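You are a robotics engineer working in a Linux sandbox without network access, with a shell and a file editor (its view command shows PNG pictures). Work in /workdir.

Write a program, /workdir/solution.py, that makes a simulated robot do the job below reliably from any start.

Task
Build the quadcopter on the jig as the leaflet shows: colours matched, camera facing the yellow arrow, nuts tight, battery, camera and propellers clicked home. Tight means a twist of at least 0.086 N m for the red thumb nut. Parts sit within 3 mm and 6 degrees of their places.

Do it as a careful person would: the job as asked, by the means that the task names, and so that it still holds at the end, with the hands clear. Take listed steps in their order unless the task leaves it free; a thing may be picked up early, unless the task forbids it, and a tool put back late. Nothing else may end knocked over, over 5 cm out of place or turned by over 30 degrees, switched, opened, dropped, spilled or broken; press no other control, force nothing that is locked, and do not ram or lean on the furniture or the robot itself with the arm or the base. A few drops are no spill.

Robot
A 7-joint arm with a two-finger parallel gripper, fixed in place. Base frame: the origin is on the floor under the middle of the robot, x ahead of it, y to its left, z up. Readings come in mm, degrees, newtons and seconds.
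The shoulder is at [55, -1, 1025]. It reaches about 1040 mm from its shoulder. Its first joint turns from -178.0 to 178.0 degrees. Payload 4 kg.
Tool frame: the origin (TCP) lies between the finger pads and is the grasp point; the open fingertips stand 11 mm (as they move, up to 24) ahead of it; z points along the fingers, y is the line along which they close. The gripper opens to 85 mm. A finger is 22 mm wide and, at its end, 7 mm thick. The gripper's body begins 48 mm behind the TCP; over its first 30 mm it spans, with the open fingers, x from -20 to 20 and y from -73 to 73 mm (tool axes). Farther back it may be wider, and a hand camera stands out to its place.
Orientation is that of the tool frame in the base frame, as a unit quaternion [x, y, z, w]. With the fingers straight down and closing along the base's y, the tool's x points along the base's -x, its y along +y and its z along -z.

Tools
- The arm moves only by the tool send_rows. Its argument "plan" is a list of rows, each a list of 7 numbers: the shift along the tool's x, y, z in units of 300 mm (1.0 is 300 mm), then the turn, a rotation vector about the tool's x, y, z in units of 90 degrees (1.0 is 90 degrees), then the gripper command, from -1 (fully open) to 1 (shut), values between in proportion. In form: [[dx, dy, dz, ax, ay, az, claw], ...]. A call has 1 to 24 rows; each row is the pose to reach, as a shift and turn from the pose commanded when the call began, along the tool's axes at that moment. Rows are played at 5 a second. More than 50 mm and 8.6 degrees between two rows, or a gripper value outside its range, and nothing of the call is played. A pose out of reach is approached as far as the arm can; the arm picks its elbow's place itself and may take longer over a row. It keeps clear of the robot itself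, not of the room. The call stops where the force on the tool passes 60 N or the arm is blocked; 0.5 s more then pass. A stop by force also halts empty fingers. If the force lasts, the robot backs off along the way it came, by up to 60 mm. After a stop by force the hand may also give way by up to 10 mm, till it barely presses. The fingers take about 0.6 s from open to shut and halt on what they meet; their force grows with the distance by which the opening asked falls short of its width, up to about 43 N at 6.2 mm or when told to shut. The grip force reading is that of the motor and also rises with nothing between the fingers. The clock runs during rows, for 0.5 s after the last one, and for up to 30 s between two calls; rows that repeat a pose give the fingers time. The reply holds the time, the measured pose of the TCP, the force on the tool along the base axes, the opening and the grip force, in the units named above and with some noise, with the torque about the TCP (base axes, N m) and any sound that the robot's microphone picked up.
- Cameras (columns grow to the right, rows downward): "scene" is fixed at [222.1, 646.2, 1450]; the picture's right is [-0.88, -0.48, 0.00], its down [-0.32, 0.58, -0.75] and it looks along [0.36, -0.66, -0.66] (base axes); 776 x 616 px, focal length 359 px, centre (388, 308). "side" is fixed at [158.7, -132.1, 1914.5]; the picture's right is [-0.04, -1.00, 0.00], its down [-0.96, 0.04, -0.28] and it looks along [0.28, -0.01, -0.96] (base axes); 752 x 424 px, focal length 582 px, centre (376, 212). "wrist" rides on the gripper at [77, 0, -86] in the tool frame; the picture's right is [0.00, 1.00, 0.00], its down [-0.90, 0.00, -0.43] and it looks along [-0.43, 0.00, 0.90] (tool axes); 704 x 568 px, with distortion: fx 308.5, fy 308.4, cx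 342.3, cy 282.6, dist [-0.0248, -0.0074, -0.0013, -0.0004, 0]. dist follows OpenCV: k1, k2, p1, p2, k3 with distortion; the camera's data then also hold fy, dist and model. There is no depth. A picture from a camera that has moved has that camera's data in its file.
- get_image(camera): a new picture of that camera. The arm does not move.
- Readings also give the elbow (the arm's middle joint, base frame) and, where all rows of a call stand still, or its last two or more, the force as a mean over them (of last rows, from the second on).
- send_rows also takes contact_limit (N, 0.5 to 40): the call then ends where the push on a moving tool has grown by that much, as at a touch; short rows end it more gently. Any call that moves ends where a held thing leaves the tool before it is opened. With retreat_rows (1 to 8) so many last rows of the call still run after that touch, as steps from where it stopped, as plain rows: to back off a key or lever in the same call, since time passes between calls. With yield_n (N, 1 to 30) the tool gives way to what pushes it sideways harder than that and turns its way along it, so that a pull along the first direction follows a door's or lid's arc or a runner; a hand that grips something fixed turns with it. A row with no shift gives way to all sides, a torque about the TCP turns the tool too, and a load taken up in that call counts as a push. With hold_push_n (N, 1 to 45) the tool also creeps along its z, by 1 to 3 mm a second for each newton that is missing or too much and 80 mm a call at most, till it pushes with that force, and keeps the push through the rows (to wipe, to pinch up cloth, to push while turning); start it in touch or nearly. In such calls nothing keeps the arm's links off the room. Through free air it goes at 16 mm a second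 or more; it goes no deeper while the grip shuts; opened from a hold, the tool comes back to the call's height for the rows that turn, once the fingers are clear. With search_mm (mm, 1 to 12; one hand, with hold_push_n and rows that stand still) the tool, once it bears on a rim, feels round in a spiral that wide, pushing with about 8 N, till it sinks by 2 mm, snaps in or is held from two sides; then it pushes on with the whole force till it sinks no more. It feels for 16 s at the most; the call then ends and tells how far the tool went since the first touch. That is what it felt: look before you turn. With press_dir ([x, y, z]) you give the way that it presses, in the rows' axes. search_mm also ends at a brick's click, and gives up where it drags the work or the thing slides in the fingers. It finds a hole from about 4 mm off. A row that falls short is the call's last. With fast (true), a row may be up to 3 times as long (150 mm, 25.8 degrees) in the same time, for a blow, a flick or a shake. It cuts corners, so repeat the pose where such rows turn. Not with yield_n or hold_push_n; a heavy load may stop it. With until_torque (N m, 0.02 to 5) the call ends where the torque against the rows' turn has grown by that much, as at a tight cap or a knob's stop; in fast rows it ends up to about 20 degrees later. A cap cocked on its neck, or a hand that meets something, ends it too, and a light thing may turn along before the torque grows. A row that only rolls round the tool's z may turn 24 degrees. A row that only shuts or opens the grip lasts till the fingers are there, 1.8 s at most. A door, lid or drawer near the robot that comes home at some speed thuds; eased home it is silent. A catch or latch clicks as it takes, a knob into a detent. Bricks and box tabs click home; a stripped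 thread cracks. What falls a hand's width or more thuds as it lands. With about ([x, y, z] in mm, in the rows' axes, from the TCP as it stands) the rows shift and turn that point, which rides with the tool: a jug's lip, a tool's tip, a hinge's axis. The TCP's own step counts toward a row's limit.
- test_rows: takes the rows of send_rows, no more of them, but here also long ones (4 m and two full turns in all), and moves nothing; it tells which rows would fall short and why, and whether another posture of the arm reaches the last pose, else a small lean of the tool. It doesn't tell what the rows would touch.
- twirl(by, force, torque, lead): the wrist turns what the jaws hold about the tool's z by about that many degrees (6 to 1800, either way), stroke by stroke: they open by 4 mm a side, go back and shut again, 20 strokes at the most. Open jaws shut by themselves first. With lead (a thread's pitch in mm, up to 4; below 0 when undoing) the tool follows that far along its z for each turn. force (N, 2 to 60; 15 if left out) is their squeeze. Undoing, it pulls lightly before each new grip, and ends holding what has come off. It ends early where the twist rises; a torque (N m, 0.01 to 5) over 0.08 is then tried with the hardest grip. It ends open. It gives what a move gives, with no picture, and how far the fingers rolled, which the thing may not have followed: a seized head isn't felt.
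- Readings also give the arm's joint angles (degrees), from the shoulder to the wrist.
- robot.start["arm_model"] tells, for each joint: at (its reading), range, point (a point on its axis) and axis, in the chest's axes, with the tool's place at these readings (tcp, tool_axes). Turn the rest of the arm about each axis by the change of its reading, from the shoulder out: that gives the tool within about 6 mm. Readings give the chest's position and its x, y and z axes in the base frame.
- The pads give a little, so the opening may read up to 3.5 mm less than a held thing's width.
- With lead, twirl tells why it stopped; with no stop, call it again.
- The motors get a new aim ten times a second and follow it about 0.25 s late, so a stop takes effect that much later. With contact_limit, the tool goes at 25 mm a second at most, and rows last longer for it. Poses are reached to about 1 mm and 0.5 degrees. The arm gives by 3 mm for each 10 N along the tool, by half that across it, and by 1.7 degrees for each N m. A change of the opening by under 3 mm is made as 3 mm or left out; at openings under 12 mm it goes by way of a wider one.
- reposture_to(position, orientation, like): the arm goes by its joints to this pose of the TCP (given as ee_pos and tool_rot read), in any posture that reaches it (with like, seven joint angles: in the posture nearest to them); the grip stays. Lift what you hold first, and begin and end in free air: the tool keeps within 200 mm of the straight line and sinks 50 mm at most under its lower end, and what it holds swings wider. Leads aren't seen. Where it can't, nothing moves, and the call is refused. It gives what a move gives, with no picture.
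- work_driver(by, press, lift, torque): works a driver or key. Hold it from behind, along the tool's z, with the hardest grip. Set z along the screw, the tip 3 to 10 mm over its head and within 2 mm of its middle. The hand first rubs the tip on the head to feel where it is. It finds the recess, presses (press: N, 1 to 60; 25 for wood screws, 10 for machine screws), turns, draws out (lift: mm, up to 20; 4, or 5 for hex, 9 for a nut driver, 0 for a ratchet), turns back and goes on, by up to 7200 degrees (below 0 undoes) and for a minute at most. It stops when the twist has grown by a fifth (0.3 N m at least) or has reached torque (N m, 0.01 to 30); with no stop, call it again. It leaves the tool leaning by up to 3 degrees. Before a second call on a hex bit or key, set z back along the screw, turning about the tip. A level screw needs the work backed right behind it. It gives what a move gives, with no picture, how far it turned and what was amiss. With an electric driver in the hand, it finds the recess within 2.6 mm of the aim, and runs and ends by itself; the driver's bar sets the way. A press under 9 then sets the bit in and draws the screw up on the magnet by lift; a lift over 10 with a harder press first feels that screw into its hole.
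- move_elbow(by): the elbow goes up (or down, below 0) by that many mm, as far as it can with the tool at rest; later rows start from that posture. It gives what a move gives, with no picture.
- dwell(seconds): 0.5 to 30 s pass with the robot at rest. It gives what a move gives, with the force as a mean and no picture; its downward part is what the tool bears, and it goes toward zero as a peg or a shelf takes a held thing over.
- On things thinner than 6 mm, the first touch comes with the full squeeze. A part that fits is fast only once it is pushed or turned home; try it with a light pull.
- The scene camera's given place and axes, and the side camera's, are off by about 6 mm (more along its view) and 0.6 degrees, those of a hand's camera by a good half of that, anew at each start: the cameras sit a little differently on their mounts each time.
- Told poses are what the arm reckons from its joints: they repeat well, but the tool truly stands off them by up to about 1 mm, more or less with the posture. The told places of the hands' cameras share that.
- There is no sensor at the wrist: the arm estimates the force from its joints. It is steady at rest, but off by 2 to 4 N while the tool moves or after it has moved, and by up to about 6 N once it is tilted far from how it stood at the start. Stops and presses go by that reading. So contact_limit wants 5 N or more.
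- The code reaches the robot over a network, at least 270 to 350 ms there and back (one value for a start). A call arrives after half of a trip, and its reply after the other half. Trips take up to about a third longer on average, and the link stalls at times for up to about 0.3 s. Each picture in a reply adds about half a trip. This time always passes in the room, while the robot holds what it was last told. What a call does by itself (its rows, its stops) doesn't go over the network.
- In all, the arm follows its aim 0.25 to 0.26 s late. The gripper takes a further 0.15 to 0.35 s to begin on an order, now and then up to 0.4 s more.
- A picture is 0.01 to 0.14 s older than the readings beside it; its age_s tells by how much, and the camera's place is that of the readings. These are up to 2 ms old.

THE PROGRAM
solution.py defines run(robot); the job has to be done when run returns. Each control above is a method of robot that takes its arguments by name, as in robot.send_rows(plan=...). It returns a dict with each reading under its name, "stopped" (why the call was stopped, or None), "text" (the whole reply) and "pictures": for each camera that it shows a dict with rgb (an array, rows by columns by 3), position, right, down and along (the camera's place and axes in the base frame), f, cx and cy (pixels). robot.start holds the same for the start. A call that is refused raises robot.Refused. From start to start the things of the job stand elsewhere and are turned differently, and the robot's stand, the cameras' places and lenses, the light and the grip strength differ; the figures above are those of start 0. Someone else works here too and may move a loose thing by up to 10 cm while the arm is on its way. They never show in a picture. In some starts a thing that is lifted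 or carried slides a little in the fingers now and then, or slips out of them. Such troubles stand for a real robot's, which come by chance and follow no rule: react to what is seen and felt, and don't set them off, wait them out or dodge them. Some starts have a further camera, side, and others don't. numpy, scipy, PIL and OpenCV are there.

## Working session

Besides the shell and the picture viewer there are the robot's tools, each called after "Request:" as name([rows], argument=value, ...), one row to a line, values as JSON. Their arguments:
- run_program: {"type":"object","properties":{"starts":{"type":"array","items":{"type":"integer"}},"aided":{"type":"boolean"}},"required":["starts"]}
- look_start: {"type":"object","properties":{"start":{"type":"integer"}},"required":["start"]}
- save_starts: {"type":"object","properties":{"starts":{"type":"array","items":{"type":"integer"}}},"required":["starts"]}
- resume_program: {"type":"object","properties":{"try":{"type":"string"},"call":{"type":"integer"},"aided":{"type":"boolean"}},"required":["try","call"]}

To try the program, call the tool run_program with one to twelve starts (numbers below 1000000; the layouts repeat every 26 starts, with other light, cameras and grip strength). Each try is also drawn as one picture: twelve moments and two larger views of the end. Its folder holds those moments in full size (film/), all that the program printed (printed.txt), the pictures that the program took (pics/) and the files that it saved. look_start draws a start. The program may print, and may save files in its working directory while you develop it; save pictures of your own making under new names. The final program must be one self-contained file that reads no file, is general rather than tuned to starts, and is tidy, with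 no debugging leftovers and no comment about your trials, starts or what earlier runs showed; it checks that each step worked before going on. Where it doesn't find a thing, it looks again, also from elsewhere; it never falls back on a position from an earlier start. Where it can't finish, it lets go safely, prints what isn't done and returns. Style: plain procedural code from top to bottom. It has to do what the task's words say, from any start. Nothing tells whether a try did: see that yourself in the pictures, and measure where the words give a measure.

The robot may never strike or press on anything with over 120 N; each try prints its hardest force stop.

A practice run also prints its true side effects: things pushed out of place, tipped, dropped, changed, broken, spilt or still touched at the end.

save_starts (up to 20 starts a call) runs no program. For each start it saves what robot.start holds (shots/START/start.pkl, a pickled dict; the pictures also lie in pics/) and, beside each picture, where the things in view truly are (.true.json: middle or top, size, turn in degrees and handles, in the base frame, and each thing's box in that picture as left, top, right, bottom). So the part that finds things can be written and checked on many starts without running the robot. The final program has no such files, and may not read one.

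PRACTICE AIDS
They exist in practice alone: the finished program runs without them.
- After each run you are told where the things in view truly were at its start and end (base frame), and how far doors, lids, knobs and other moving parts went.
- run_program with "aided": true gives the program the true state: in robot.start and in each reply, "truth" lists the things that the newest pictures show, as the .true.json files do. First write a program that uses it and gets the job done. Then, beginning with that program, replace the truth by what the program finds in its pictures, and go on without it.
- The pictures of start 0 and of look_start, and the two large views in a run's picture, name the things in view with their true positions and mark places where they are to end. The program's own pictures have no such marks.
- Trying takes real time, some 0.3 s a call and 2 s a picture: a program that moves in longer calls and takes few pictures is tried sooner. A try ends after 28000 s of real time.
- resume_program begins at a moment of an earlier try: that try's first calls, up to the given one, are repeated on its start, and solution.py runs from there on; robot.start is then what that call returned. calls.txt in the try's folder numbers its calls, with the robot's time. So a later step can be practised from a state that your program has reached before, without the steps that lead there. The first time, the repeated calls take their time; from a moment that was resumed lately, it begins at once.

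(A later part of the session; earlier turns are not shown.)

```bash
cd /workdir && cat src/f_motion.py src/g_looking.py src/h_planning.py
```

```text
# ---------------------------------------------------------------- reach and room

UPPER_ARM, FOREARM, WRIST_TO_TCP = 420.8, 314.4, 309.5
OPEN = 85.0


def wrapped(angle):
    return (angle + 180) % 360 - 180


def lean_of(T):
    return float(np.degrees(np.arccos(np.clip(-T[2, 2], -1, 1))))


def joints_for(job, T):
    """Joint angles with the elbow straight up, for the nearest reach there is; and the wrist's distance."""
    wrist = T[:3, 3] - WRIST_TO_TCP * T[:3, 2] - job.shoulder
    span = np.linalg.norm(wrist)
    inner = np.degrees(np.arccos(np.clip([(UPPER_ARM ** 2 + FOREARM ** 2 - span ** 2) / (2 * UPPER_ARM * FOREARM),
                                          (UPPER_ARM ** 2 + span ** 2 - FOREARM ** 2) / (2 * UPPER_ARM * span)], -1, 1)))
    swing, lift, elbow = heading(wrist), np.degrees(np.arccos(wrist[2] / span)) - inner[1], 180 - inner[0]
    hand = (turn(z=swing) @ turn(y=lift + elbow))[:3, :3].T @ T[:3, :3]
    twist = wrapped(2 * heading(hand[:2, 2])) / 2
    hand = turn(z=-twist)[:3, :3] @ hand
    bend, roll = heading(hand[[2, 0], 2]), heading(hand[1, [1, 0]])
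    return np.array([swing, lift, 0, elbow, -twist, bend, wrapped(180 - roll)]), span


def reachable(job, T, spare=1.0):
    joints, span = joints_for(job, T)
    return 244 + 4 * spare < span < 731 - 7 * spare and abs(joints[5]) < 115 - 5 * spare and abs(joints[6]) < 172 - 17 * spare


def distance(shape, T, other, U, limit):
    """The least distance between two shapes, counted up to limit."""
    least = limit
    if np.linalg.norm((T - U)[:3, 3]) < shape["radius"] + other["radius"] + limit:
        for a, b, relative in ((shape, other, inverse(U) @ T), (other, shape, inverse(T) @ U)):
            low, high = b["box"] + [[-limit], [limit]]
            middle, half = apply(relative, a["box"].mean(axis=0)), np.abs(relative[:3, :3]) @ (a["box"][1] - a["box"][0]) / 2
            if (middle - half > high).any() or (middle + half < low).any():
                return limit
            points = apply(relative, a["rim"])
            points = points[((points > low) & (points < high)).all(axis=1)]
            if len(points):
                least = min(least, clearance(b, points).min())
    return least


def lowest(shape, T):
    return float((shape["corners"] @ T[2, :3]).min() + T[2, 3])


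def in_the_way(shape, T, things, room):
    """The first of the things that comes nearer than room to the shape, or None."""
    for thing in things:
        need = room + thing["kind"].get("berth", 0)
        if distance(shape, T, thing["kind"]["shape"], thing["pose"], max(need, 0.1)) < need:
            return thing
    return None


def moving_shapes(job, T):
    shapes = [(hand_shape(round(job.gap)), T)]
    return shapes + [(job.held["kind"]["shape"], T @ job.in_hand)] if job.held else shapes


def others(job, *but):
    return [t for t in job.things if t["pose"] is not None and not any(t is b for b in but)]


# ---------------------------------------------------------------- moving

def take_in(job, reply):
    job.reply, job.gap = reply, float(np.clip(reply["finger_gap"], 0, OPEN))
    job.tool = pose(reply["ee_pos"], Rotation.from_quat(reply["tool_rot"]).as_matrix())
    log_reply(job, reply)  #D
    return reply


def line(A, B, step=40.0, turn_step=7.0):
    length, angle = apart(A, B)
    count = int(np.ceil(max(length / step, angle / turn_step, 1)))
    return [between(A, B, (i + 1) / count) for i in range(count)]


def rows_for(job, path):
    steps = [inverse(job.aim) @ T for T in path]
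    return [np.r_[S[:3, 3] / 300, rotvec(S) / 90, job.claw].tolist() for S in steps]


def play(job, path, **options):
    """Runs through the poses. Returns False where the arm stopped on the way."""
    for first in range(0, len(path), 18):
        part = path[first:first + 18]
        reply = take_in(job, job.robot.send_rows(plan=rows_for(job, part), **options))
        if reply["stopped"] or apart(job.tool, part[-1])[0] > 8 or apart(job.tool, part[-1])[1] > 4:
            job.aim = job.tool
            return False
        job.aim = between(part[-1], job.tool, 0.3)
    return True


def move(job, goal):
    if not play(job, line(job.aim, goal)):
        raise RuntimeError(f"the arm stopped on its way: {job.reply['stopped']}")


def feel_to(job, goal, force=6.0):
    """Goes slowly, and stops at a touch. Returns how far short of the goal the tool is."""
    start = job.aim
    play(job, line(start, goal, 4.0), contact_limit=force)
    return float((goal - job.tool)[:3, 3] @ unit((goal - start)[:3, 3]))


def set_gap(job, gap):
    job.claw = float(np.clip(1 - 2 * gap / OPEN, -1, 1))
    take_in(job, job.robot.send_rows(plan=[[0, 0, 0, 0, 0, 0, job.claw]]))


def sweep(job, A, B):
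    """Poses along the straight line, with the hand turning the way that the last joint allows."""
    ends = []
    for T in (A, B):
        tilt = unit(np.cross(-UP, T[:3, 2])) * lean_of(T)
        joints = job.reply["joint angles"] if apart(T, job.tool)[1] < 1 and T is A else joints_for(job, T)[0]
        near = joints[0] + joints[6] - joints[4] * np.cos(np.radians(joints[5]))
        ends.append(np.r_[T[:3, 3], tilt, near + wrapped(heading((turn(*-tilt) @ T)[:3, 0]) - near)])
    change = ends[1] - ends[0]
    count = int(np.ceil(max(np.linalg.norm(change[:3]) / 40, (np.linalg.norm(change[3:6]) + abs(change[6])) / 7.5, 1)))
    return [pose(x[:3]) @ turn(*x[3:6]) @ turn(z=x[6]) @ turn(x=180) for x in np.linspace(*ends, count + 1)[1:]]


def raised(job, T, floor):
    """T drawn back along the tool until the hand and its load are above floor."""
    rise = floor - min(lowest(shape, U) for shape, U in moving_shapes(job, T))
    return T @ shift(z=max(rise, 0) / T[2, 2])


def route(job, goal):
    """A low way to the goal that is clear of all known things, if need be by the middle of the table."""
    obstacles = others(job, job.held)
    for room in (12, 3, -1):
        for floor in TABLE + np.array([45, 60, 80, 120, 180, 280]):
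            start, end = raised(job, job.aim, floor), raised(job, goal, floor)
            bearing = heading(unit(start[:3, 3] - job.shoulder) + unit(end[:3, 3] - job.shoulder))
            middle = raised(job, pose(job.shoulder * (1, 1, 0)) @ turn(z=bearing) @ shift(440, 0, TABLE) @ turn(x=180), floor)
            for stops in ([start, end], [start, middle, end]):
                across = [T for A, B in zip(stops, stops[1:]) for T in sweep(job, A, B)]
                path = line(job.aim, start) + across + line(end, goal)
                fine = [T for A, B in zip([start] + across, across) for T in line(A, B, 15.0, 8.0)]
                if all(reachable(job, T, 0) for T in path[2:]) and not any(
                        lowest(shape, U) < floor - 15 or in_the_way(shape, U, obstacles, room)
                        for T in fine for shape, U in moving_shapes(job, T)):
                    return path
    return None


def reposture(job, goal):
    orientation = Rotation.from_matrix(goal[:3, :3]).as_quat().tolist()
    take_in(job, job.robot.reposture_to(position=goal[:3, 3].tolist(), orientation=orientation,
                                        like=joints_for(job, goal)[0].tolist()))
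    job.aim = job.tool


def travel(job, goal):
    path = route(job, goal)
    if path is None:
        raise RuntimeError("no free way")
    for first in range(0, len(path), 18):
        if not play(job, path[first:first + 18]):
            raise RuntimeError(f"the arm stopped on its way: {job.reply['stopped']}")
        if abs(job.reply["joint angles"][2]) > 25:
            take_in(job, job.robot.move_elbow(by=150))
# ---------------------------------------------------------------- looking

def mount_view(job, view):
    """Gives a picture its camera's place, and hides the hand and the leaflet in it."""
    view["pose"] = view["tool"] @ job.camera
    view["hidden"][:] = 0
    cover(view, view["hidden"], finger_solids(view["gap"]), inverse(job.camera), 4 if job.jig else 20)
    if job.leaflet:
        cover(view, view["hidden"], job.leaflet["kind"]["shape"]["solids"][:1], inverse(view["pose"]) @ job.leaflet["pose"], 4)
    return view


def look(job):
    view = make_view(job.robot.get_image(camera="wrist")["pictures"]["wrist"])
    view["gap"], view["tool"] = job.gap, pose(job.tool[:3, 3], view["told"][:3, :3] @ job.told_camera[:3, :3].T)
    log_view(job, view)  #D
    return mount_view(job, view)


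def viewpoint(job, point, far, lean, yaw=0.0, aside=0.0):
    """The tool's pose, leaning away from the shoulder, that has the point in the free part of the picture."""
    hand = turn(z=heading(point - job.shoulder)) @ turn(y=-lean) @ turn(z=yaw) @ turn(x=180)
    return pose(point) @ hand @ pose(-apply(job.camera, (aside, -0.15 * far, far)))


def look_from(job, poses):
    views = []
    for T in poses:
        travel(job, T)
        views.append(look(job))
    return views


def free_viewpoints(job, point, far, yaw=0.0, asides=(-55, 55)):
    """Places side by side from which the point can be seen, or none."""
    hand = hand_shape(round(job.gap))
    for more in (0, 40, 100):
        for lean in (12, 0, 25, -12, 38, 50):
            poses = [viewpoint(job, point, far + more, lean, yaw, aside) for aside in asides]
            if all(reachable(job, T) and lowest(hand, T) > TABLE + 50 and not in_the_way(hand, T, others(job), 15) for T in poses):
                return sorted(poses, key=lambda T: apart(T, job.aim)[0])
    return []


def look_at(job, point, far=175.0, yaw=0.0):
    set_gap(job, OPEN)
    return look_from(job, free_viewpoints(job, point, far, yaw))


def survey(job, offset_angle):
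    """Pictures of the whole table in front of the robot, a far row and a near row."""
    def spot(radius, bearing):
        return apply(pose(job.shoulder * (1, 1, 0)) @ turn(z=bearing + offset_angle), (radius, 0, TABLE))

    far = [viewpoint(job, spot(630, bearing), 380, 30) for bearing in range(-52, 100, 24)]
    near = [viewpoint(job, spot(390, bearing), 350, 8) for bearing in range(84, -60, -33)]
    poses = far + near if heading(job.aim[:3, 3]) < 20 else far[::-1] + near[::-1]
    return look_from(job, poses)


def calibrate(job, J):
    """Looks at the jig from all round, and fits its pose together with the camera's place on the hand."""
    stands = ((-125, 0), (-60, 0), (0, 32), (0, -8), (60, 0), (125, 0))
    poses = [viewpoint(job, J[:3, 3], 225, lean, yaw) for yaw, lean in stands]
    views = look_from(job, [T for T in poses if reachable(job, T, 0.5)])
    return fit_mount(job, J, views)


def fit_mount(job, J, views):
    def place(x, k):
        return inverse(nudged(views[k]["tool"], x[12 + 6 * k:18 + 6 * k]) @ nudged(job.camera, x[6:12])) @ nudged(J, x[:6])

    spread = [5, 5, 0.1, 0.02, 0.02, 2] + [3, 3, 3, 0.4, 0.4, 0.4] + [0.3, 0.3, 0.3, 0.04, 0.04, 0.04] * len(views)
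    x, support, _ = fit_edges(job.kit["jig"]["shape"], views, place, spread, (14, 9, 5, 3, 2, 2))
    log("calibration", support, x[:12], np.abs(x[12:].reshape(-1, 6)).max(axis=0))  #D
    if support < 0.4:
        raise RuntimeError("the jig isn't seen well enough")
    job.camera = nudged(job.camera, x[6:12])
    return nudged(J, x[:6])


def find_bench(job, views):
    """The jig and the leaflet behind it."""
    kind = job.kit["jig"]
    found = guesses(kind, kind["lies"], views, [], patch(np.eye(4), 150, 850, -650, 750, 6), 1)
    if not found or found[0][0] < 0.5:
        raise RuntimeError("the jig isn't seen")
    J = found[0][1]
    J, _ = fit_pose(kind, best_views(views, J[:3, 3], 3), J, (9, 9, 0.1, 0.01, 0.01, 4), (8, 5, 3))
    job.jig = {"name": "jig", "kind": kind, "pose": calibrate(job, J), "placed": True}
    job.things.append(job.jig)
    views = [mount_view(job, view) for view in views]
    kind = job.kit["leaflet"]
    facing = dict(kind["lies"][0], yaws=heading(J[:3, 0]) + np.arange(150, 211, 2))
    found = guesses(kind, [facing], views, [job.jig], patch(J, -350, 350, -480, -180, 7), 1)
    if not found or found[0][0] < 0.4:
        raise RuntimeError("the leaflet isn't seen")
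    L = found[0][1]
    L, _ = fit_pose(kind, best_views(views, L[:3, 3], 3), L, (9, 9, 0.1, 0.01, 0.01, 4), (12, 8, 5, 3))
    job.leaflet = {"name": "leaflet", "kind": kind, "pose": L, "placed": True}
    job.things.append(job.leaflet)
    job.survey = [mount_view(job, view) for view in views]


def start_job(robot):
    start = robot.start
    joints = np.array(start["arm_model"]["point"]) + start["chest position"]
    job = SimpleNamespace(robot=robot, kit=make_kit(), things=[], jig=None, leaflet=None, survey=[], held=None, in_hand=None,
                          claw=-1.0, shoulder=np.r_[joints[0, :2], joints[1, 2]])
    take_in(job, start)
    job.aim = job.tool
    job.camera = job.told_camera = inverse(job.tool) @ make_view(start["pictures"]["wrist"])["told"]
    return job
# ---------------------------------------------------------------- choosing a grip

HOVER = 40.0
FITS = ((9.0, 2.5, 0.0), (5.0, 0.5, 2.0))  # how much wider the fingers open, room beside them, cost


def lifted(T, height):
    return shift(z=height) @ T


def clash(thing, grip, P, obstacles):
    """What is in the hand's way when it takes or leaves the thing at pose P: a thing, "table" or None."""
    tool = P @ grip["tool"]
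    wide, shut = hand_shape(round(min(grip["open"], OPEN)), grip["room"]), hand_shape(round(grip["gap"]), grip["room"])
    if lowest(shut, tool) < TABLE + 0.7:
        return "table"
    for shape, T, more in ((wide, tool, [dict(thing, pose=P)]), (shut, tool, []), (wide, tool @ shift(z=-15), []),
                           (wide, tool @ shift(z=-HOVER), []), (shut, lifted(tool, 25), [])):
        hit = in_the_way(shape, T, more + obstacles, 0.7)
        if hit:
            return hit
    return None


def over_it(thing, P, obstacles, heights, room):
    """A loose thing that is in the way when the thing goes straight up from P."""
    loose = [t for t in obstacles if not t["placed"]]
    return next(filter(None, (in_the_way(thing["kind"]["shape"], lifted(P, h), loose, room) for h in heights)), None)


def wood_risk(job, thing, grip, maps):
    """The cost of fingertips that go down over the wooden racks and rests."""
    half, reach = grip["open"] / 2, tip_reach(grip["gap"])
    tips = [(x, side * y, reach) for x in (-12, 0, 12) for y in (grip["gap"] / 2 + 1, half + 8) for side in (-1, 1)]
    points = apply(thing["pose"] @ grip["tool"], tips)
    risky = (points[:, 2] < TABLE + 18.5) & (np.abs(apply(inverse(job.jig["pose"]), points)[:, :2]).max(axis=1) > 126)
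    for view, values in maps:
        risky &= ~(sample(values, project(view, apply(inverse(view["pose"]), points))) < 0.5)
    lie = levelled(thing["kind"], thing["pose"])[1]
    under = apply(lie["pose"] @ grip["tool"], tips)[:, 2] < 0.3
    return 3.0 * risky.any() + 4.0 * (risky & under).any()


def plan_grip(job, thing, goals, obstacles, steepest=56.0):
    """The best grip that suits both where the thing lies and one of the goals, with that goal; or None."""
    grips, P = thing["kind"]["grips"], thing["pose"]
    tools = np.array([grip["tool"] for grip in grips])
    leans = np.degrees(np.arccos(np.clip([-tools[:, :3, 2] @ T[2, :3] for T in [P] + goals], -1, 1)))
    costs = [grip["cost"] + 4 * thing["tried"].count(tuple(grip["centre"])) for grip in grips] + leans[0] / 30 + leans[1:] / 12
    costs[(leans[0] > 56) | (leans[1:] > steepest)] = np.inf
    maps = [(view, paint_map(view, "wood")) for view in thing["views"]]

    @functools.lru_cache(maxsize=None)
    def strain(place, index):
        T = ([P] + goals)[place] @ tools[index]
        if not all(reachable(job, U) for U in (T, T @ shift(z=-HOVER))) or not reachable(job, lifted(T, 30), 0.5):
            return np.inf
        return (joints_for(job, T)[0][6] / 150) ** 2

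    def variant(index, fit, back):
        grip = grips[index]
        return dict(grip, tool=grip["tool"] @ shift(z=-back), open=grip["gap"] + fit[0], room=fit[1])

    @functools.lru_cache(maxsize=None)
    def taking(*choice):
        return np.inf if clash(thing, variant(*choice), P, obstacles) else wood_risk(job, thing, variant(*choice), maps)

    best, least, budget = None, np.inf, 1500
    for g, index in zip(*np.unravel_index(np.argsort(costs, axis=None), costs.shape)):
        if costs[g, index] >= least or budget < 0:
            break
        bite = grips[index]["bite"]
        backs = np.linspace(0, bite - max(2.0, 0.45 * bite), 7)
        if strain(0, index) == np.inf or taking(index, FITS[1], backs[-1]) == np.inf or strain(g + 1, index) == np.inf:
            continue
        budget -= 1
        if clash(thing, variant(index, FITS[1], backs[-1]), goals[g], obstacles):
            continue
        for fit, back in itertools.product(FITS, backs):
            cost = costs[g, index] + strain(0, index) + strain(g + 1, index) + fit[2] + 3 * back / bite
            if cost < least and cost + taking(index, fit, back) < least and not clash(thing, variant(index, fit, back), goals[g], obstacles):
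                best, least = (variant(index, fit, back), goals[g]), cost + taking(index, fit, back)
    log("plan", thing["name"], least, budget, best and (best[0]["centre"], best[0]["room"], lean_of(P @ best[0]["tool"]), lean_of(best[1] @ best[0]["tool"])))  #D
    return best


def parking_places(job, thing, lie):
    """Poses on bare table, well within reach, for a thing that has to be put down."""
    points = patch(job.jig["pose"], -600, 600, -400, 300, 6)
    bare = shown(job.survey, [paint_map(view, "white") for view in job.survey], points) > 0.7
    taken = [apply(t["pose"], t["kind"]["shape"]["rim"]) for t in others(job, thing)]
    tree = cKDTree(np.vstack([points[~bare]] + taken)[:, :2])
    shape = thing["kind"]["shape"]
    spots = points[bare]
    room = tree.query(spots[:, :2])[0]
    radius = np.linalg.norm((spots - job.shoulder)[:, :2], axis=1)
    costs = (np.linalg.norm(spots - thing["pose"][:3, 3], axis=1) / 6 + np.linalg.norm(spots - job.jig["pose"][:3, 3], axis=1) / 8
             + 3 * np.maximum(0.5 * shape["radius"] + 50 - room, 0) + np.maximum(np.abs(radius - 500) - 100, 0))
    places = []
    for _ in range(4):
        spot = spots[costs.argmin()]
        costs[np.linalg.norm(spots - spot, axis=1) < 70] = np.inf
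        poses = [pose(spot) @ turn(z=yaw) @ lie["pose"] for yaw in range(0, 360, 20)]
        places += [T for T in poses if tree.query(apply(T, shape["corners"])[:, :2])[0].min() > 12]
    return places
```

```bash
cd /workdir && cat src/i_handling.py src/j_job.py; cat dev/offline.py dev/devfit.py mont.py truths.py
```

```text
# ---------------------------------------------------------------- keeping track of the loose things

SURE, SEEN = 0.5, 0.3  # shares of a thing's outline that lie on edges in the pictures


def around(point, half, pitch=3.0):
    return patch(pose(point), -half, half, -half, half, pitch)


def usual_lies(thing):
    """Things lie upright, except for those that are at ease on their sides, until they have been dropped."""
    return thing["kind"]["lies"][:None if thing["dropped"] or thing["name"] in ("camera", "nut") else 1]


def take_stock(job, views):
    """Finds every part whose place isn't known."""
    area = patch(job.jig["pose"], -590, 590, -360, 215, 3.5)
    for thing in job.things:
        if thing["pose"] is None:
            T, support = locate(thing["kind"], views, others(job), area, usual_lies(thing))
            log("stock", thing["name"], support, T is not None and T[:3, 3])  #D
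            if support > SEEN:
                thing["pose"] = T


def check_neighbours(job, thing, views):
    for other in others(job, thing):
        if not other["placed"] and apart(other["pose"], thing["pose"])[0] < 150:
            seeing = best_views(views, other["pose"][:3, 3], 3)
            if len(seeing) > 1:
                T, support = refine(other["kind"], seeing, other["pose"], others(job, other))
                if support > SURE + 0.1:
                    other["pose"] = T


def inspect(job, thing):
    """Measures where a loose thing lies from close by, and looks farther round if it isn't there."""
    kind = thing["kind"]
    for far, yaw, half in ((175, 0, 130), (175, 70, 130), (290, -60, 230), (175, 0, 130)):
        point = thing["pose"][:3, 3]
        views = look_at(job, point, far + kind["shape"]["radius"] / 3, yaw)
        if not views:
            continue
        rest = others(job, thing)
        T, support = locate(kind, views, rest, around(point, 15, 2.0), usual_lies(thing), [thing["pose"]])
        if support < SURE + 0.1:
            T, support = locate(kind, views, rest, around(point, half), kind["lies"], [T] if support else [])
        log("inspect", thing["name"], support, T is not None and (offset(T, thing["pose"]), T[:3, 3], levelled(kind, T)[2]))  #D
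        if support > SURE:
            shifted = apart(T, thing["pose"])[0]
            thing["pose"], thing["views"] = T, views
            if shifted < 45 and far < 200:
                check_neighbours(job, thing, views)
                return
    thing["pose"] = None
    raise RuntimeError(f"the {thing['name']} isn't where it was")


# ---------------------------------------------------------------- taking and putting down

def gripping(job, grip):
    return -5 < job.gap - grip["gap"] < 2.5


def pick_up(job, thing, grip):
    kind = thing["kind"]
    travel(job, thing["pose"] @ grip["tool"] @ shift(z=-HOVER))
    view, rest = look(job), others(job, thing)
    T, _ = refine(kind, thing["views"] + [view], thing["pose"], rest, (3, 2, 2))
    here, support = fit_pose(kind, [view], T, (1, 1, 0.2, 0.05, 0.05, 1), (5, 3, 2), rest)
    log("hover", thing["name"], support, offset(T, thing["pose"]), offset(here, T))  #D
    if support < SEEN or apart(here, thing["pose"])[0] > 3:
        raise RuntimeError(f"the {thing['name']} has moved")
    thing["pose"] = here
    at = here @ grip["tool"]
    at = lifted(at, max(TABLE + 0.6 - lowest(hand_shape(round(grip["gap"])), at), 0))
    set_gap(job, grip["open"])
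    move(job, at @ shift(z=-HOVER + 2))
    short = feel_to(job, at)
    if job.reply["stopped"]:
        move(job, job.aim @ shift(z=-0.6))
    if short < 1.2:
        set_gap(job, 0)
    log("grip", thing["name"], short, job.gap, grip["gap"], offset(job.tool, at))  #D
    if short >= 1.2 or not gripping(job, grip):
        thing["tried"].append(tuple(grip["centre"]))
        let_go(job, max(job.gap + 7, grip["open"]))
        raise RuntimeError(f"no grip on the {thing['name']}")
    off = apply(inverse(job.tool) @ here, grip["centre"])[1]
    job.held, job.grip, job.in_hand = thing, grip, shift(y=-off) @ inverse(job.tool) @ here
    feel_to(job, lifted(job.aim, 14), 15)
    move(job, lifted(job.aim, 16))
    check_hold(job)


def check_hold(job):
    if not gripping(job, job.grip) and job.gap < 3:
        raise RuntimeError(f"the {job.held['name']} slipped out")


def let_go(job, gap):
    """Opens the fingers and draws them back."""
    set_gap(job, gap)
    if job.held:
        job.held["pose"] = job.tool @ job.in_hand
        job.held = None
    move(job, job.aim @ shift(z=-HOVER))


def see_in_hand(job, view):
    """Measures how the thing sits in the fingers. Returns how far it has slid."""
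    shape, before = job.held["kind"]["shape"], job.in_hand
    pivot = pose(apply(before, job.grip["centre"]))
    camera = inverse(job.camera)

    def slid(x):
        return nudged(pivot, x) @ inverse(pivot) @ before

    def fit(spread, spans):
        x, support, _ = fit_edges(shape, [view], lambda x, k: camera @ slid(x), spread, spans)
        log("in hand", job.held["name"], support, x)  #D
        return x, support

    x, support = fit((0.15, 0.15, 0.05, 0.05, 0.1, 0.1), (4, 3, 2))
    free_x, free_support = fit((3, 0.2, 3, 0.3, 5, 0.5), (14, 8, 4, 2, 2))
    if free_support > support + 0.08:
        x, support = free_x, free_support
    job.in_hand = slid(x)
    return support


def put_down(job, goal):
    """Sets the held thing down on the table."""
    travel(job, lifted(goal @ inverse(job.in_hand), 25))
    check_hold(job)
    see_in_hand(job, look(job))
    at = goal @ inverse(job.in_hand)
    move(job, lifted(at, 18))
    feel_to(job, lifted(at, -1.5))
    move(job, lifted(job.aim, 0.5))
    let_go(job, job.grip["open"])


def set_aside(job, thing, depth=0):
    """Puts a thing on bare table, as near to upright as one grip allows."""
    for lie in sorted(thing["kind"]["lies"], key=lambda lie: -lie["pose"][2, 2]):
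        if lie["pose"][2, 2] >= thing["pose"][2, 2] - 0.4:
            goal = take(job, thing, parking_places(job, thing, lie), depth)
            if goal is not None:
                put_down(job, goal)
                return
    raise RuntimeError(f"no way to move the {thing['name']}")


def take(job, thing, goals, depth=0, steepest=56.0):
    """Picks a thing up so that it can go to one of the goals, and returns that goal; None if no grip suits."""
    rest = others(job, thing)
    plan = plan_grip(job, thing, goals, rest, steepest) if goals else None
    blocker = over_it(thing, thing["pose"], rest, (4, 9, 15, 22, 30), -1.0)
    if goals and not plan:
        alone = plan_grip(job, thing, goals, [t for t in rest if t["placed"]], steepest)
        if not alone:
            return None
        blocker = blocker or clash(thing, alone[0], thing["pose"], rest) or clash(thing, *alone, rest)
    elif plan:
        blocker = blocker or over_it(thing, plan[1], rest, (0, 10, 20), 3.0)
    if blocker and depth < 2:
        log("blocker", blocker["name"])  #D
        inspect(job, blocker)
        set_aside(job, blocker, depth + 1)
        raise RuntimeError(f"the {blocker['name']} was in the way")
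    if not plan:
        return None
    pick_up(job, thing, plan[0])
    return plan[1]
# ---------------------------------------------------------------- the job

def seats(name, seat):
    """The poses that count as this seat."""
    period = {"nut": 30, "plate": 180, "battery": 180, "green propeller": 180, "orange propeller": 180}.get(name, 360)
    return [seat @ turn(z=a) for a in range(0, 360, period)]


def line_up(job, base, seat):
    """Holds the thing over its seat, sees how both really stand, and returns the tool's pose for the seat."""
    above = job.held["kind"]["entry"] + 12
    travel(job, lifted(base["pose"] @ seat @ inverse(job.in_hand), above))
    check_hold(job)
    view = look(job)
    see_in_hand(job, view)
    blockers = others(job, base, job.held) + [dict(job.held, pose=view["tool"] @ job.in_hand)]
    B, support = fit_pose(base["kind"], [view], base["pose"], (0.3, 0.3, 0.05, 0.005, 0.005, 0.05), (4, 3, 2), blockers)
    log("base", base["name"], support, offset(B, base["pose"]))  #D
    return (B if support > SEEN else base["pose"]) @ seat @ inverse(job.in_hand)


def lower_onto(job, base, seat):
    at = line_up(job, base, seat)
    move(job, lifted(at, job.held["kind"]["entry"] + 4))
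    short = feel_to(job, lifted(at, -2)) - 2
    log("lowered", job.held["name"], short, offset(job.tool, at))  #D
    return at, short


def check_seat(job, thing, goal):
    views = look_at(job, goal[:3, 3])
    T, support = refine(thing["kind"], views, goal, others(job, thing))
    log("seated", thing["name"], support, offset(T, goal))  #D
    thing["pose"] = T
    return T


def new_job(robot):
    job = start_job(robot)
    find_bench(job, survey(job, 0))
    for name, count in (("green propeller", 2), ("orange propeller", 2), ("green arm", 2), ("orange arm", 2), ("battery", 1),
                        ("nut", 4), ("deck", 1), ("plate", 1), ("camera", 1)):
        job.things += [{"name": name, "kind": job.kit[name], "pose": None, "placed": False, "dropped": False, "tried": [], "views": []}
                       for _ in range(count)]
    take_stock(job, job.survey)
    return job


def fetch(job, name, base, seat, steepest=56.0):
    for attempt in range(6):
        try:
            thing = min((t for t in others(job) if t["name"] == name and not t["placed"]), key=lambda t: apart(t["pose"], job.jig["pose"])[0])
            inspect(job, thing)
            goal = take(job, thing, [base["pose"] @ s for s in seats(name, seat)], 0, steepest)
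            if goal is not None:
                return thing, inverse(base["pose"]) @ goal
            set_aside(job, thing)
        except RuntimeError as trouble:
            log("trouble", trouble)  #D
            if job.held:
                raise
from devfit import *
from truths import truth
KIT=make_kit()
def load(run,s=None):
    d=glob.glob(f'/workdir/runs/{run}_start{"*" if s is None else s}')[0]; st=pickle.load(open(d+'/state.pkl','rb'))
    job=SimpleNamespace(kit=KIT,things=[],jig=None,leaflet=None,survey=[],held=None,in_hand=None,claw=-1.0,gap=85.,shoulder=st['shoulder'],camera=st['camera'],told_camera=st['told_camera'],dir=d,st=st)
    for n,P,pl in st['things']:
        if n in('jig','leaflet'): t=dict(name=n,kind=KIT[n],pose=P,placed=True); setattr(job,n,t); job.things.append(t)
    return job
def pic(job,n):
    v=make_view(load_pic(sorted(glob.glob(f'{job.dir}/pics/*_wrist.png'),key=lambda f:int(f.split('/')[-1].split('_')[0]))[1+list(job.st['views']).index(n)])); v.update(job.st['views'][n]); v['n']=n
    v['tool']=pose(v['tool'][:3,3],v['told'][:3,:3]@job.told_camera[:3,:3].T)
    v['things']=[dict(name=a,kind=KIT[a],pose=P,placed=pl) for a,P,pl in v['things']]
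    return mount_view(job,v)
def pics(job): return [pic(job,n) for n in job.st['views']]
def plain(v): return (np.clip(v['rgb'][...,::-1]*0.8,0,1)*255).astype(np.uint8)
import sys; sys.path[:0]=['/workdir/dev','/workdir']
import glob,re
_G=globals()
for _f in sorted(glob.glob('/workdir/src/[a-z]_*.py')): exec(compile(open(_f).read(),_f,'exec'),_G)
exec(open('/workdir/dev/hooks.py').read()); log=lambda *a: print(re.sub(r"np.float64\(([^)]*)\)|(-?\d+\.\d\d)\d+",lambda m: m.group(2) or "%.1f"%float(m.group(1))," ".join(map(str,a))))
from io_ import load_pic
from mont import mont
MOUNT0=pose((77,0,-86),np.array([[0,1,0],[-0.9028,0,-0.4301],[-0.4301,0,0.9028]]).T)
def V(run,n,cam='wrist'):
    v=make_view(load_pic(glob.glob(f'/workdir/runs/{run}*/pics/{n:03d}_{cam}.png')[0]))
    if cam=='wrist':
        for poly in ([(0,425),(130,400),(172,355),(200,325),(232,325),(240,372),(205,470),(215,490),(470,490),(485,468),(440,372),(448,323),(484,323),(515,355),(560,400),(704,420),(704,568),(0,568)],):
            cv2.fillPoly(v['hidden'],[np.array(poly)],1)
    return v
def draw(view,items,s=3,margin=25,gamma=0.7,box=None):
    pts=[]
    for shape,T in items:
        e=outline(view,shape,T)
        if e: pts.append((project(view,apply(T,e['point'])),e['border']))
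    allp=np.vstack([p for p,_ in pts]) if pts else np.array([[0,0],[704,568]])
    H,W=view['rgb'].shape[:2]
    x0,y0=np.maximum(allp.min(0)-margin,0).astype(int); x1,y1=np.minimum(allp.max(0)+margin,(W,H)).astype(int)
    if box: x0,y0,x1,y1=box
    if s>20: s=s/max(x1-x0,y1-y0)
    im=(np.clip(view['rgb'][y0:y1,x0:x1,::-1]*0.8,0,1)**gamma*255).astype(np.uint8)
    im=cv2.resize(im,None,fx=s,fy=s,interpolation=cv2.INTER_CUBIC)
    for p,b in pts:
        for q,bb in zip(p,b):
            cv2.circle(im,tuple((((q-(x0,y0))+0.5)*s*16-8).astype(int)),16,(255,0,255) if bb else (255,255,0),-1,cv2.LINE_AA,4)
    return im
def fit_params(build,par,free,views,place,spread,spans=(4,3,2,2,2),psig=2.0,verbose=True):
    """fit pose vector x and named shape parameters"""
    par=dict(par); x=np.zeros(len(spread)); spread=np.array(spread,float); p0=np.array([par[n] for n in free],float)
    for span in spans:
        sol=build(**par); shape=make_shape(sol,1.5); C=shape['corners']
        dC=[(np.vstack([c for c,_ in build(**{**par,n:par[n]+0.01})])-C)/0.01 for n in free]
        Js=[];ms=[];ws=[]
        for k,v in enumerate(views):
            T=place(x,k); e=outline(v,shape,T)
            if not e: continue
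            tg,nm,w=find_edges(v,e,T,span); P=e['point']
            d=C[None]-P[:,None]; al=(d*e['tangent'][:,None]).sum(2); on=np.linalg.norm(d-al[...,None]*e['tangent'][:,None],axis=2)<1e-4
            ia=np.where(on&(al>0),al,1e9).argmin(1); ib=np.where(on&(al<0),-al,1e9).argmin(1); r=np.arange(len(P))
            wa=(-al[r,ib]/(al[r,ia]-al[r,ib]))[:,None]
            f=lambda y,PP: ((project(v,apply(place(y,k),PP))-tg)*nm).sum(1)
            m=f(x,P)
            J=[(f(x+0.01*ee,P)-m)/0.01 for ee in np.eye(len(x))]+[(f(x,P+0.01*(D[ia]*wa+D[ib]*(1-wa)))-m)/0.01 for D in dC]
            Js.append(np.array(J).T); ms.append(m); ws.append(w)
        J=np.vstack(Js); m=np.concatenate(ms); w=np.concatenate(ws)
        sp=np.r_[spread,np.full(len(free),psig)]; cur=np.r_[x,np.array([par[n] for n in free])-p0]; st=np.zeros(len(sp))
        for sc in np.array([0.6,0.4,0.25,0.2,0.2])*span:
            rb=w/(1+((m+J@st)/max(sc,0.6))**2)**2
            cov=np.linalg.inv(J.T@(J*rb[:,None])+np.diag(sp**-2.)); st=-cov@(J.T@(rb*m)+cur/sp**2)
        x=x+st[:len(x)]
        for n,d in zip(free,st[len(x):]): par[n]+=d
    res=m+J@st; ok=(abs(res)<1)&(w>0)
    if verbose:
        print('support %.2f rms %.2f'%(ok.mean(),res[ok].std()),' '.join('%s=%.2f(%.2f)'%(n,par[n],s) for n,s in zip(free,np.sqrt(np.diag(cov))[len(x):])))
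    return x,par
import sys,cv2,numpy as np
def mont(files,out,cols=2,scale=1.0,crop=None):
    ims=[]
    for f in files:
        im=cv2.imread(f) if isinstance(f,str) else f
        if crop: im=im[crop[1]:crop[3],crop[0]:crop[2]]
        im=cv2.resize(im,None,fx=scale,fy=scale,interpolation=cv2.INTER_CUBIC if scale>1 else cv2.INTER_AREA)
        if isinstance(f,str): cv2.putText(im,f.split('/')[-1][:9],(5,18),0,0.6,(0,0,255),2)
        ims.append(im)
    h=max(i.shape[0] for i in ims); w=max(i.shape[1] for i in ims)
    ims=[cv2.copyMakeBorder(i,0,h-i.shape[0],0,w-i.shape[1],0) for i in ims]
    while len(ims)%cols: ims.append(np.zeros_like(ims[0]))
    cv2.imwrite(out,np.vstack([np.hstack(ims[i:i+cols]) for i in range(0,len(ims),cols)]))
if __name__=='__main__':
    import argparse
    a=argparse.ArgumentParser(); a.add_argument('files',nargs='+'); a.add_argument('-o',default='view/m.png'); a.add_argument('-c',type=int,default=2); a.add_argument('-s',type=float,default=1); a.add_argument('--crop',type=int,nargs=4)
    a=a.parse_args(); mont(a.files,a.o,a.c,a.s,a.crop)
import json,glob
def truth(s):
    T={}
    for f in sorted(glob.glob(f'shots/{s}/pics/*.true.json')):
        for t in json.load(open(f))['things']:
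            T[(t['name'],tuple(t['centre']))]=t
    return list(T.values())
if __name__=='__main__':
    import collections
    for nm in ['studded','top deck','battery','camera']:
        print(nm)
        for s in range(26):
            for t in truth(s):
                if nm in t['name']: print('  ',s,t['centre'],t['size'],t['yaw'],t['tilt'],t['foot_top_z'])
```

Request:
run_program(starts=[0])

```text
start 0: the program ran to its end; ended at 363 s after 202 calls; force stops 0; side effects: none; picture: runs/009_start0/film.png
truly, at the start (base frame, mm): studded bottom plate middle [504.0, -300.0, 765.0], turned 10.0 degrees; green motor arm middle [379.0, 98.0, 758.0], turned -169.0 degrees; orange motor arm middle [617.0, 4.0, 758.0], turned 127.0 degrees; green motor arm middle [310.0, -139.0, 758.0], turned -77.0 degrees; orange motor arm middle [461.0, 365.0, 758.0], turned -81.0 degrees; top deck middle [616.0, -322.0, 758.0], turned 0.0 degrees; red thumb nut middle [625.0, 170.0, 747.0], turned -16.0 degrees; red thumb nut middle [411.0, -57.0, 756.0], turned 11.0 degrees; red thumb nut middle [355.0, 332.0, 747.0], turned 62.0 degrees; red thumb nut middle [350.0, 5.0, 747.0], turned -108.0 degrees; blue flight battery middle [618.0, -187.0, 753.0], turned -4.0 degrees; white nose camera middle [506.0, 124.0, 750.0], turned 160.0 degrees; green two-blade propeller middle [479.0, -596.0, 764.0], turned -49.0 degrees; orange two-blade propeller middle [525.0, -561.0, 764.0], turned -56.0 degrees; green two-blade propeller middle [617.0, -490.0, 764.0], turned -51.0 degrees; orange two-blade propeller middle [571.0, -526.0, 764.0], turned -58.0 degrees
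truly, at the end (base frame, mm): studded bottom plate middle [461.0, -145.0, 770.0], turned 90.0 degrees; green motor arm middle [514.0, -199.0, 781.0], turned -45.0 degrees; orange motor arm middle [408.0, -198.0, 781.0], turned -135.0 degrees; green motor arm middle [407.0, -92.0, 781.0], turned 135.0 degrees; orange motor arm middle [515.0, -91.0, 781.0], turned 45.0 degrees; top deck middle [461.0, -145.0, 774.0], turned -90.0 degrees; red thumb nut middle [625.0, 170.0, 747.0], turned -16.0 degrees; red thumb nut middle [411.0, -57.0, 756.0], turned 11.0 degrees; red thumb nut middle [355.0, 332.0, 747.0], turned 62.0 degrees; red thumb nut middle [350.0, 5.0, 747.0], turned -108.0 degrees; blue flight battery middle [618.0, -187.0, 753.0], turned -4.0 degrees; white nose camera middle [506.0, 124.0, 750.0], turned 160.0 degrees; green two-blade propeller middle [479.0, -596.0, 764.0], turned -49.0 degrees; orange two-blade propeller middle [525.0, -561.0, 764.0], turned -56.0 degrees; green two-blade propeller middle [617.0, -490.0, 764.0], turned -51.0 degrees; orange two-blade propeller middle [571.0, -526.0, 764.0], turned -58.0 degrees
```

```bash
cd /workdir && ls runs/009_start0 && grep -v '^   ' runs/009_start0/log.txt | cut -c1-230; cat runs/009_start0/printed.txt | head; sed -n 60,110p runs/009_start0/log.txt | cut -c1-260
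```

```text
calls.txt
deck.job
film
film.png
log.txt
pics
printed.txt
solution.py
state.pkl
calibration 0.86 [-4.08 -1.72  0.    0.   -0.   -0.11 -1.05  0.33  0.88 -0.44 -0.38  0.02] [0.12 0.11 0.29 0.01 0.01 0.01]
stock green propeller 0.98 [ 617.45 -489.08  763.29]
stock green propeller 0.93 [ 480.07 -595.47  763.57]
stock orange propeller 0.99 [ 571.76 -524.44  763.28]
stock orange propeller 0.95 [ 525.62 -559.64  763.4 ]
stock green arm 0.94 [379.17  97.66 739.81]
stock green arm 0.9 [ 309.9  -140.23  739.32]
stock orange arm 0.88 [460.41 364.82 739.31]
stock orange arm 0.81 [617.13   5.11 738.4 ]
stock battery 0.87 [ 618.16 -186.45  752.67]
stock nut 0.86 [349.59   4.55 749.98]
stock nut 0.82 [355.07 332.13 748.94]
stock nut 0.91 [623.86 170.54 750.6 ]
stock nut 0.81 [410.85 -57.37 759.24]
stock deck 0.78 [ 614.78 -320.65  752.38]
stock plate 0.75 [ 504.4  -300.5   754.79]
stock camera 0.8 [510.11 123.89 750.23]
inspect plate 0.67 (array([-0.34, -0.19,  0.09,  0.25,  0.52, -0.11]), array([ 504.06, -300.69,  754.88]), 4.941035156917692)
plan plate 0.31 1498 ((0, 0, 1.5), 2.5, 4.941035156917692, 0.004508223825932943)
hover plate 0.66 [ 0.02  0.02  0.13  0.02 -0.12  0.03] [ 0.    0.01  0.08 -0.   -0.    0.03]
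grip plate -0.3 49.2 50.3 [-0.06  0.27  0.17  0.25 -0.21 -0.19]
in hand plate 0.81 [-0.27  0.12 -0.    0.01 -0.02  0.06]
in hand plate 0.8 [-0.33  0.13  0.05  0.28 -0.05  0.1 ]
base jig 0.7 [ 0.2  -0.72  0.02 -0.    0.   -0.01]
lowered plate 1.1 [ 0.45  0.08  1.09 -0.11  0.15 -0.23]
seated plate 0.61 [ 0.86 -0.25  0.67 -0.    0.   -0.06]
inspect green arm 0.94 (array([ 0.03,  0.75,  0.7 ,  0.  ,  0.  , -0.04]), array([ 309.93, -139.48,  740.02]), 0.00017816069269833304)
plan green arm 1.79 1480 ((4, 0, 2.5), 2.5, 4.999834958495168, 5.000066019896701)
hover green arm 0.93 [ 0.07  0.06  0.1   0.    0.   -0.04] [ 0.04  0.08 -0.01 -0.    0.   -0.  ]
grip green arm 0.25 14.0 13.8 [-0.38  0.15  0.34 -0.23  0.05  0.04]
in hand green arm 0.84 [-0.05  0.01 -0.   -0.    0.01 -0.03]
in hand green arm 0.85 [-0.09  0.1  -0.03  0.01  0.09 -0.17]
base plate 0.77 [-0.14 -0.2  -0.01 -0.   -0.   -0.  ]
lowered green arm 0.36 [-0.13 -0.33  0.35  0.21 -0.06  0.06]
seated green arm 0.58 [-0.32 -0.25 -0.09 -0.52 -0.34  0.6 ]
inspect orange arm 0.75 (array([ 0.04, -0.51,  0.32, -0.  , -0.  ,  0.02]), array([617.18,   4.6 , 738.72]), 0.00015304949370502084)
plan orange arm 1.72 1479 ((4, 0, 2.5), 2.5, 0.00015306378115020363, 0.00020167680523224714)
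hover orange arm 0.72 [-0.08  0.14  0.22  0.    0.    0.02] [-0.15  0.18  0.07  0.    0.    0.03]
grip orange arm -0.28 14.0 13.8 [ 0.28 -0.59  0.22  0.2  -0.1   0.1 ]
in hand orange arm 0.57 [-0.02  0.08 -0.    0.   -0.01  0.02]
in hand orange arm 0.6 [ 1.11  0.06 -0.94  0.01  0.06  0.08]
base plate 0.65 [-0.31 -0.38  0.01 -0.    0.   -0.01]
lowered orange arm -0.57 [ 0.11  0.25 -0.57  0.04  0.09 -0.14]
seated orange arm 0.61 [ 0.43  0.5   0.33  0.   -0.   -0.07]
inspect green arm 0.91 (array([-0.62,  0.18,  0.11, -0.  ,  0.  , -0.09]), array([378.55,  97.85, 739.92]), 2.3020245484736634e-05)
plan green arm 2.4 1467 ((44.0, 0, 17.9), 2.5, 2.3020245484736634e-05, 0.00020167680523224714)
hover green arm 0.93 [ 0.03  0.02  0.02  0.    0.   -0.  ] [ 0.02  0.03 -0.02  0.    0.   -0.01]
grip green arm 0.08 26.8 28.0 [-0.2  -0.05  0.28 -0.29 -0.15 -0.02]
in hand green arm 0.78 [ 0.01  0.11  0.   -0.    0.01 -0.01]
in hand green arm 0.78 [-0.06  0.16  0.04 -0.12  0.28 -0.02]
base plate 0.65 [-0.21  0.16  0.01  0.   -0.    0.04]
lowered green arm -0.06 [-0.05 -0.36 -0.06 -0.2   0.23 -0.22]
seated green arm 0.68 [-0.38  0.08 -0.16  0.   -0.   -0.01]
inspect orange arm 0.89 (array([ 0.24, -0.34,  0.97,  0.  ,  0.  ,  0.04]), array([460.64, 364.48, 740.28]), 0.000383422320755053)
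plan orange arm 1.06 1493 ((4, 0, 2.5), 2.5, 0.000383422320755053, 0.00020167680523224714)
hover orange arm 0.92 [ 0.01 -0.04 -0.35  0.    0.   -0.02] [ 0.   -0.04 -0.07  0.    0.   -0.  ]
grip orange arm 0.21 14.0 13.8 [-0.29  0.05  0.01  0.16  0.01  0.03]
in hand orange arm 0.57 [ 0.01  0.07  0.    0.   -0.    0.01]
in hand orange arm 0.64 [ 0.31  0.09  1.11  0.    1.52 -0.01]
base plate 0.67 [-0.02  0.05  0.    0.   -0.    0.04]
lowered orange arm 0.28 [ 0.4   0.32  0.28 -0.09  0.04  0.25]
seated orange arm 0.47 [ 0.37  0.24  0.55  0.   -0.    0.39]
inspect deck 0.77 (array([ 0.2 , -0.59, -0.1 , -0.37, -0.23,  0.13]), array([ 615.03, -321.36,  751.77]), 16.27409970743891)
plan deck 2.01 1498 ((0, 0, 7.5), 2.5, 19.200779426497665, 10.000181429496603)
hover deck 0.83 [-0.44  0.22 -0.52  0.74  0.   -0.22] [-0.39  0.61  0.12 -0.03  0.01  0.06]
grip deck 0.45 36.4 36.8 [ 0.76  0.06  0.62 -0.08 -0.46  0.13]
in hand deck 0.17 [-0.17 -0.04 -0.    0.    0.    0.03]
in hand deck 0.58 [-1.07  0.13 -1.41 -0.24 -1.34 -0.06]
base plate 0.35 [-0.28  0.24  0.    0.   -0.    0.01]
lowered deck 0.1 [ 0.26 -0.3   0.1   0.12 -0.16 -0.21]
seated deck 0.49 [-0.02  0.52 -0.13 -0.5   0.7   0.06]
SAVED deck 202
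stock deck 0.78 [ 614.78 -320.65  752.38]
stock plate 0.75 [ 504.4  -300.5   754.79]
stock camera 0.8 [510.11 123.89 750.23]
   . 45 set_gap<look_at<inspect 104.0 [466.2, -151.9, 881.0] F [-0.2, 1.1, -1.0] gap 85.2 0.1 q [-28, 28, -10, 103, 6, 50, 120]  {'mean force': [-0.18, 1.17, -0.88]}
   . 46 travel<look_from 108.4 [499.0, -217.8, 861.4] F [0.3, 1.3, -1.0] gap 85.2 0.1 q [-11, 31, 21, 105, -16, 37, 33]  
   . 47 travel<look_from 110.2 [505.9, -232.3, 855.4] F [0.5, 1.9, -0.7] gap 85.2 0.1 q [-7, 33, 28, 105, -25, 35, 16]  
   . 48 travel<look_from<look_at 111.7 [506.1, -232.5, 855.9] F [0.2, 1.3, -1.0] gap 85.2 0.0 q [-15, 32, 16, 105, -14, 33, 5]  {'out of reach, approached as far as the arm can': 'row 1'}
   pic 49
   . 50 travel<look_from 114.0 [443.8, -323.5, 857.0] F [-0.8, 2.3, -1.0] gap 85.2 0.2 q [-32, 31, 13, 105, -15, 33, 21]  
   pic 51
inspect plate 0.67 (array([-0.34, -0.19,  0.09,  0.25,  0.52, -0.11]), array([ 504.06, -300.69,  754.88]), 4.941035156917692)
plan plate 0.31 1498 ((0, 0, 1.5), 2.5, 4.941035156917692, 0.004508223825932943)
   . 52 travel<pick_up 118.6 [503.6, -295.5, 812.2] F [-0.5, 0.9, -0.9] gap 85.2 0.0 q [-14, 45, 30, 91, -23, 47, -29]  
   . 53 travel<pick_up<take 119.9 [503.7, -295.5, 812.3] F [0.1, 1.3, -0.6] gap 85.2 0.0 q [-17, 44, 24, 91, -18, 46, -33]  {'out of reach, approached as far as the arm can': 'row 1'}
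   pic 54
hover plate 0.66 [ 0.02  0.02  0.13  0.02 -0.12  0.03] [ 0.    0.01  0.08 -0.   -0.    0.03]
   . 55 set_gap<pick_up<take 122.0 [503.6, -295.5, 812.0] F [0.0, 1.3, -0.7] gap 59.2 0.0 q [-17, 44, 24, 91, -18, 46, -33]  {'mean force': [-0.01, 1.34, -0.71]}
   . 56 move<pick_up 123.1 [503.5, -294.8, 809.9] F [0.3, 2.2, -1.2] gap 59.2 0.0 q [-18, 44, 24, 91, -18, 46, -33]  
   . 57 feel_to<pick_up 126.0 [503.8, -298.9, 772.1] F [-1.9, 1.6, 0.4] gap 59.2 0.0 q [-19, 48, 22, 92, -20, 41, -31]  
   . 58 set_gap<pick_up<take 127.8 [503.8, -298.9, 772.6] F [-1.9, 1.5, 0.5] gap 49.2 42.0 q [-19, 48, 22, 92, -20, 41, -32]  {'mean force': [-1.9, 1.5, 0.55]}
grip plate -0.3 49.2 50.3 [-0.06  0.27  0.17  0.25 -0.21 -0.19]
   . 59 feel_to<pick_up 129.4 [503.6, -300.2, 786.7] F [-1.7, 2.1, -0.7] gap 49.2 42.7 q [-19, 47, 22, 91, -19, 43, -32]  
   . 60 move<pick_up 130.5 [504.0, -299.2, 802.2] F [-1.1, 0.8, -0.8] gap 49.2 42.3 q [-18, 45, 23, 91, -18, 45, -32]  
   . 61 travel<line_up 134.1 [459.8, -144.7, 795.7] F [-0.9, 1.6, -0.6] gap 49.2 42.1 q [-20, 36, 0, 109, 0, 35, 20]  
   pic 62
in hand plate 0.81 [-0.27  0.12 -0.    0.01 -0.02  0.06]
in hand plate 0.8 [-0.33  0.13  0.05  0.28 -0.05  0.1 ]
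base jig 0.7 [ 0.2  -0.72  0.02 -0.    0.   -0.01]
   . 63 move<lower_onto 135.6 [460.5, -144.5, 787.0] F [-1.2, 1.1, -0.5] gap 49.2 42.3 q [-20, 37, 0, 109, 0, 34, 20]  
   . 64 feel_to<lower_onto 137.6 [460.7, -145.1, 777.8] F [-1.9, 1.4, 1.5] gap 49.2 41.5 q [-20, 38, 0, 110, 0, 32, 20] stopped in row 4: the force on the tool changed by as much as was asked; the commanded pose now lies on the row's line, as far along as the 
lowered plate 1.1 [ 0.45  0.08  1.09 -0.11  0.15 -0.23]
   . 65 set_gap<let_go<simple 139.1 [460.7, -145.1, 777.8] F [-1.4, 1.2, 0.4] gap 59.2 0.1 q [-20, 38, 0, 110, 0, 32, 20]  {'mean force': [-1.45, 1.2, 0.51]}
   . 66 move<let_go 140.2 [460.8, -145.2, 818.1] F [-0.1, 0.6, -0.7] gap 59.2 0.1 q [-20, 34, 0, 108, 0, 38, 20]  
   . 67 set_gap<look_at<check_seat 141.6 [460.7, -145.2, 817.8] F [0.1, 0.7, -0.7] gap 85.2 0.2 q [-20, 34, -1, 108, 0, 38, 20]  {'mean force': [0.02, 0.68, -0.77]}
   . 68 travel<look_from 143.8 [403.8, -181.4, 837.0] F [-1.5, 1.7, 0.3] gap 85.2 0.0 q [-29, 23, 0, 126, -7, 18, 16]  
   pic 69
   . 70 travel<look_from 146.1 [442.2, -77.4, 836.1] F [-0.5, 0.8, -0.2] gap 85.2 0.1 q [-3, 24, 9, 126, -5, 18, -4]  
   pic 71
seated plate 0.61 [ 0.86 -0.25  0.67 -0.    0.   -0.06]
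   . 72 set_gap<look_at<inspect 147.6 [442.1, -77.7, 836.2] F [-0.6, 0.8, -0.1] gap 85.2 0.0 q [-3, 24, 9, 126, -5, 18, -4]  {'mean force': [-0.38, 0.79, -0.14]}
   . 73 travel<look_from 149.4 [323.5, -83.1, 843.2] F [-0.4, 0.7, 0.1] gap 85.2 0.2 q [-9, 17, 11, 134, -7, 29, -3]  
   pic 74
   . 75 travel<look_from 151.7 [269.7, -179.0, 843.7] F [-0.1, 2.1, -0.8] gap 85.2 0.0 q [-31, 17, 12, 134, -8, 30, 21]  
   pic 76
inspect green arm 0.94 (array([ 0.03,  0.75,  0.7 ,  0.  ,  0.  , -0.04]), array([ 309.93, -139.48,  740.02]), 0.00017816069269833304)
plan green arm 1.79 1480 ((4, 0, 2.5), 2.5, 4.999834958495168, 5.000066019896701)
   . 77 travel<pick_up 157.0 [306.0, -143.0, 809.1] F [-0.8, 1.0, -0.3] gap 85.2 0.0 q [-37, 24, -13, 137, 27, 19, 88]  
   . 78 travel<pick_up 158.4 [309.3, -138.0, 806.2] F [-0.9, 0.5, -1.1] gap 85.2 0.1 q [-37, 24, -15, 138, 33, 18, 95]  
   pic 79
hover green arm 0.93 [ 0.07  0.06  0.1   0.    0.   -0.04] [ 0.04  0.08 -0.01 -0.    0.   -0.  ]
   . 80 set_gap<pick_up<take 160.6 [309.4, -138.1, 806.1] F [-1.1, 0.5, -0.9] gap 22.4 0.0 q [-37, 24, -15, 138, 33, 18, 95]  {'mean force': [-1.11, 0.47, -1.02]}
```

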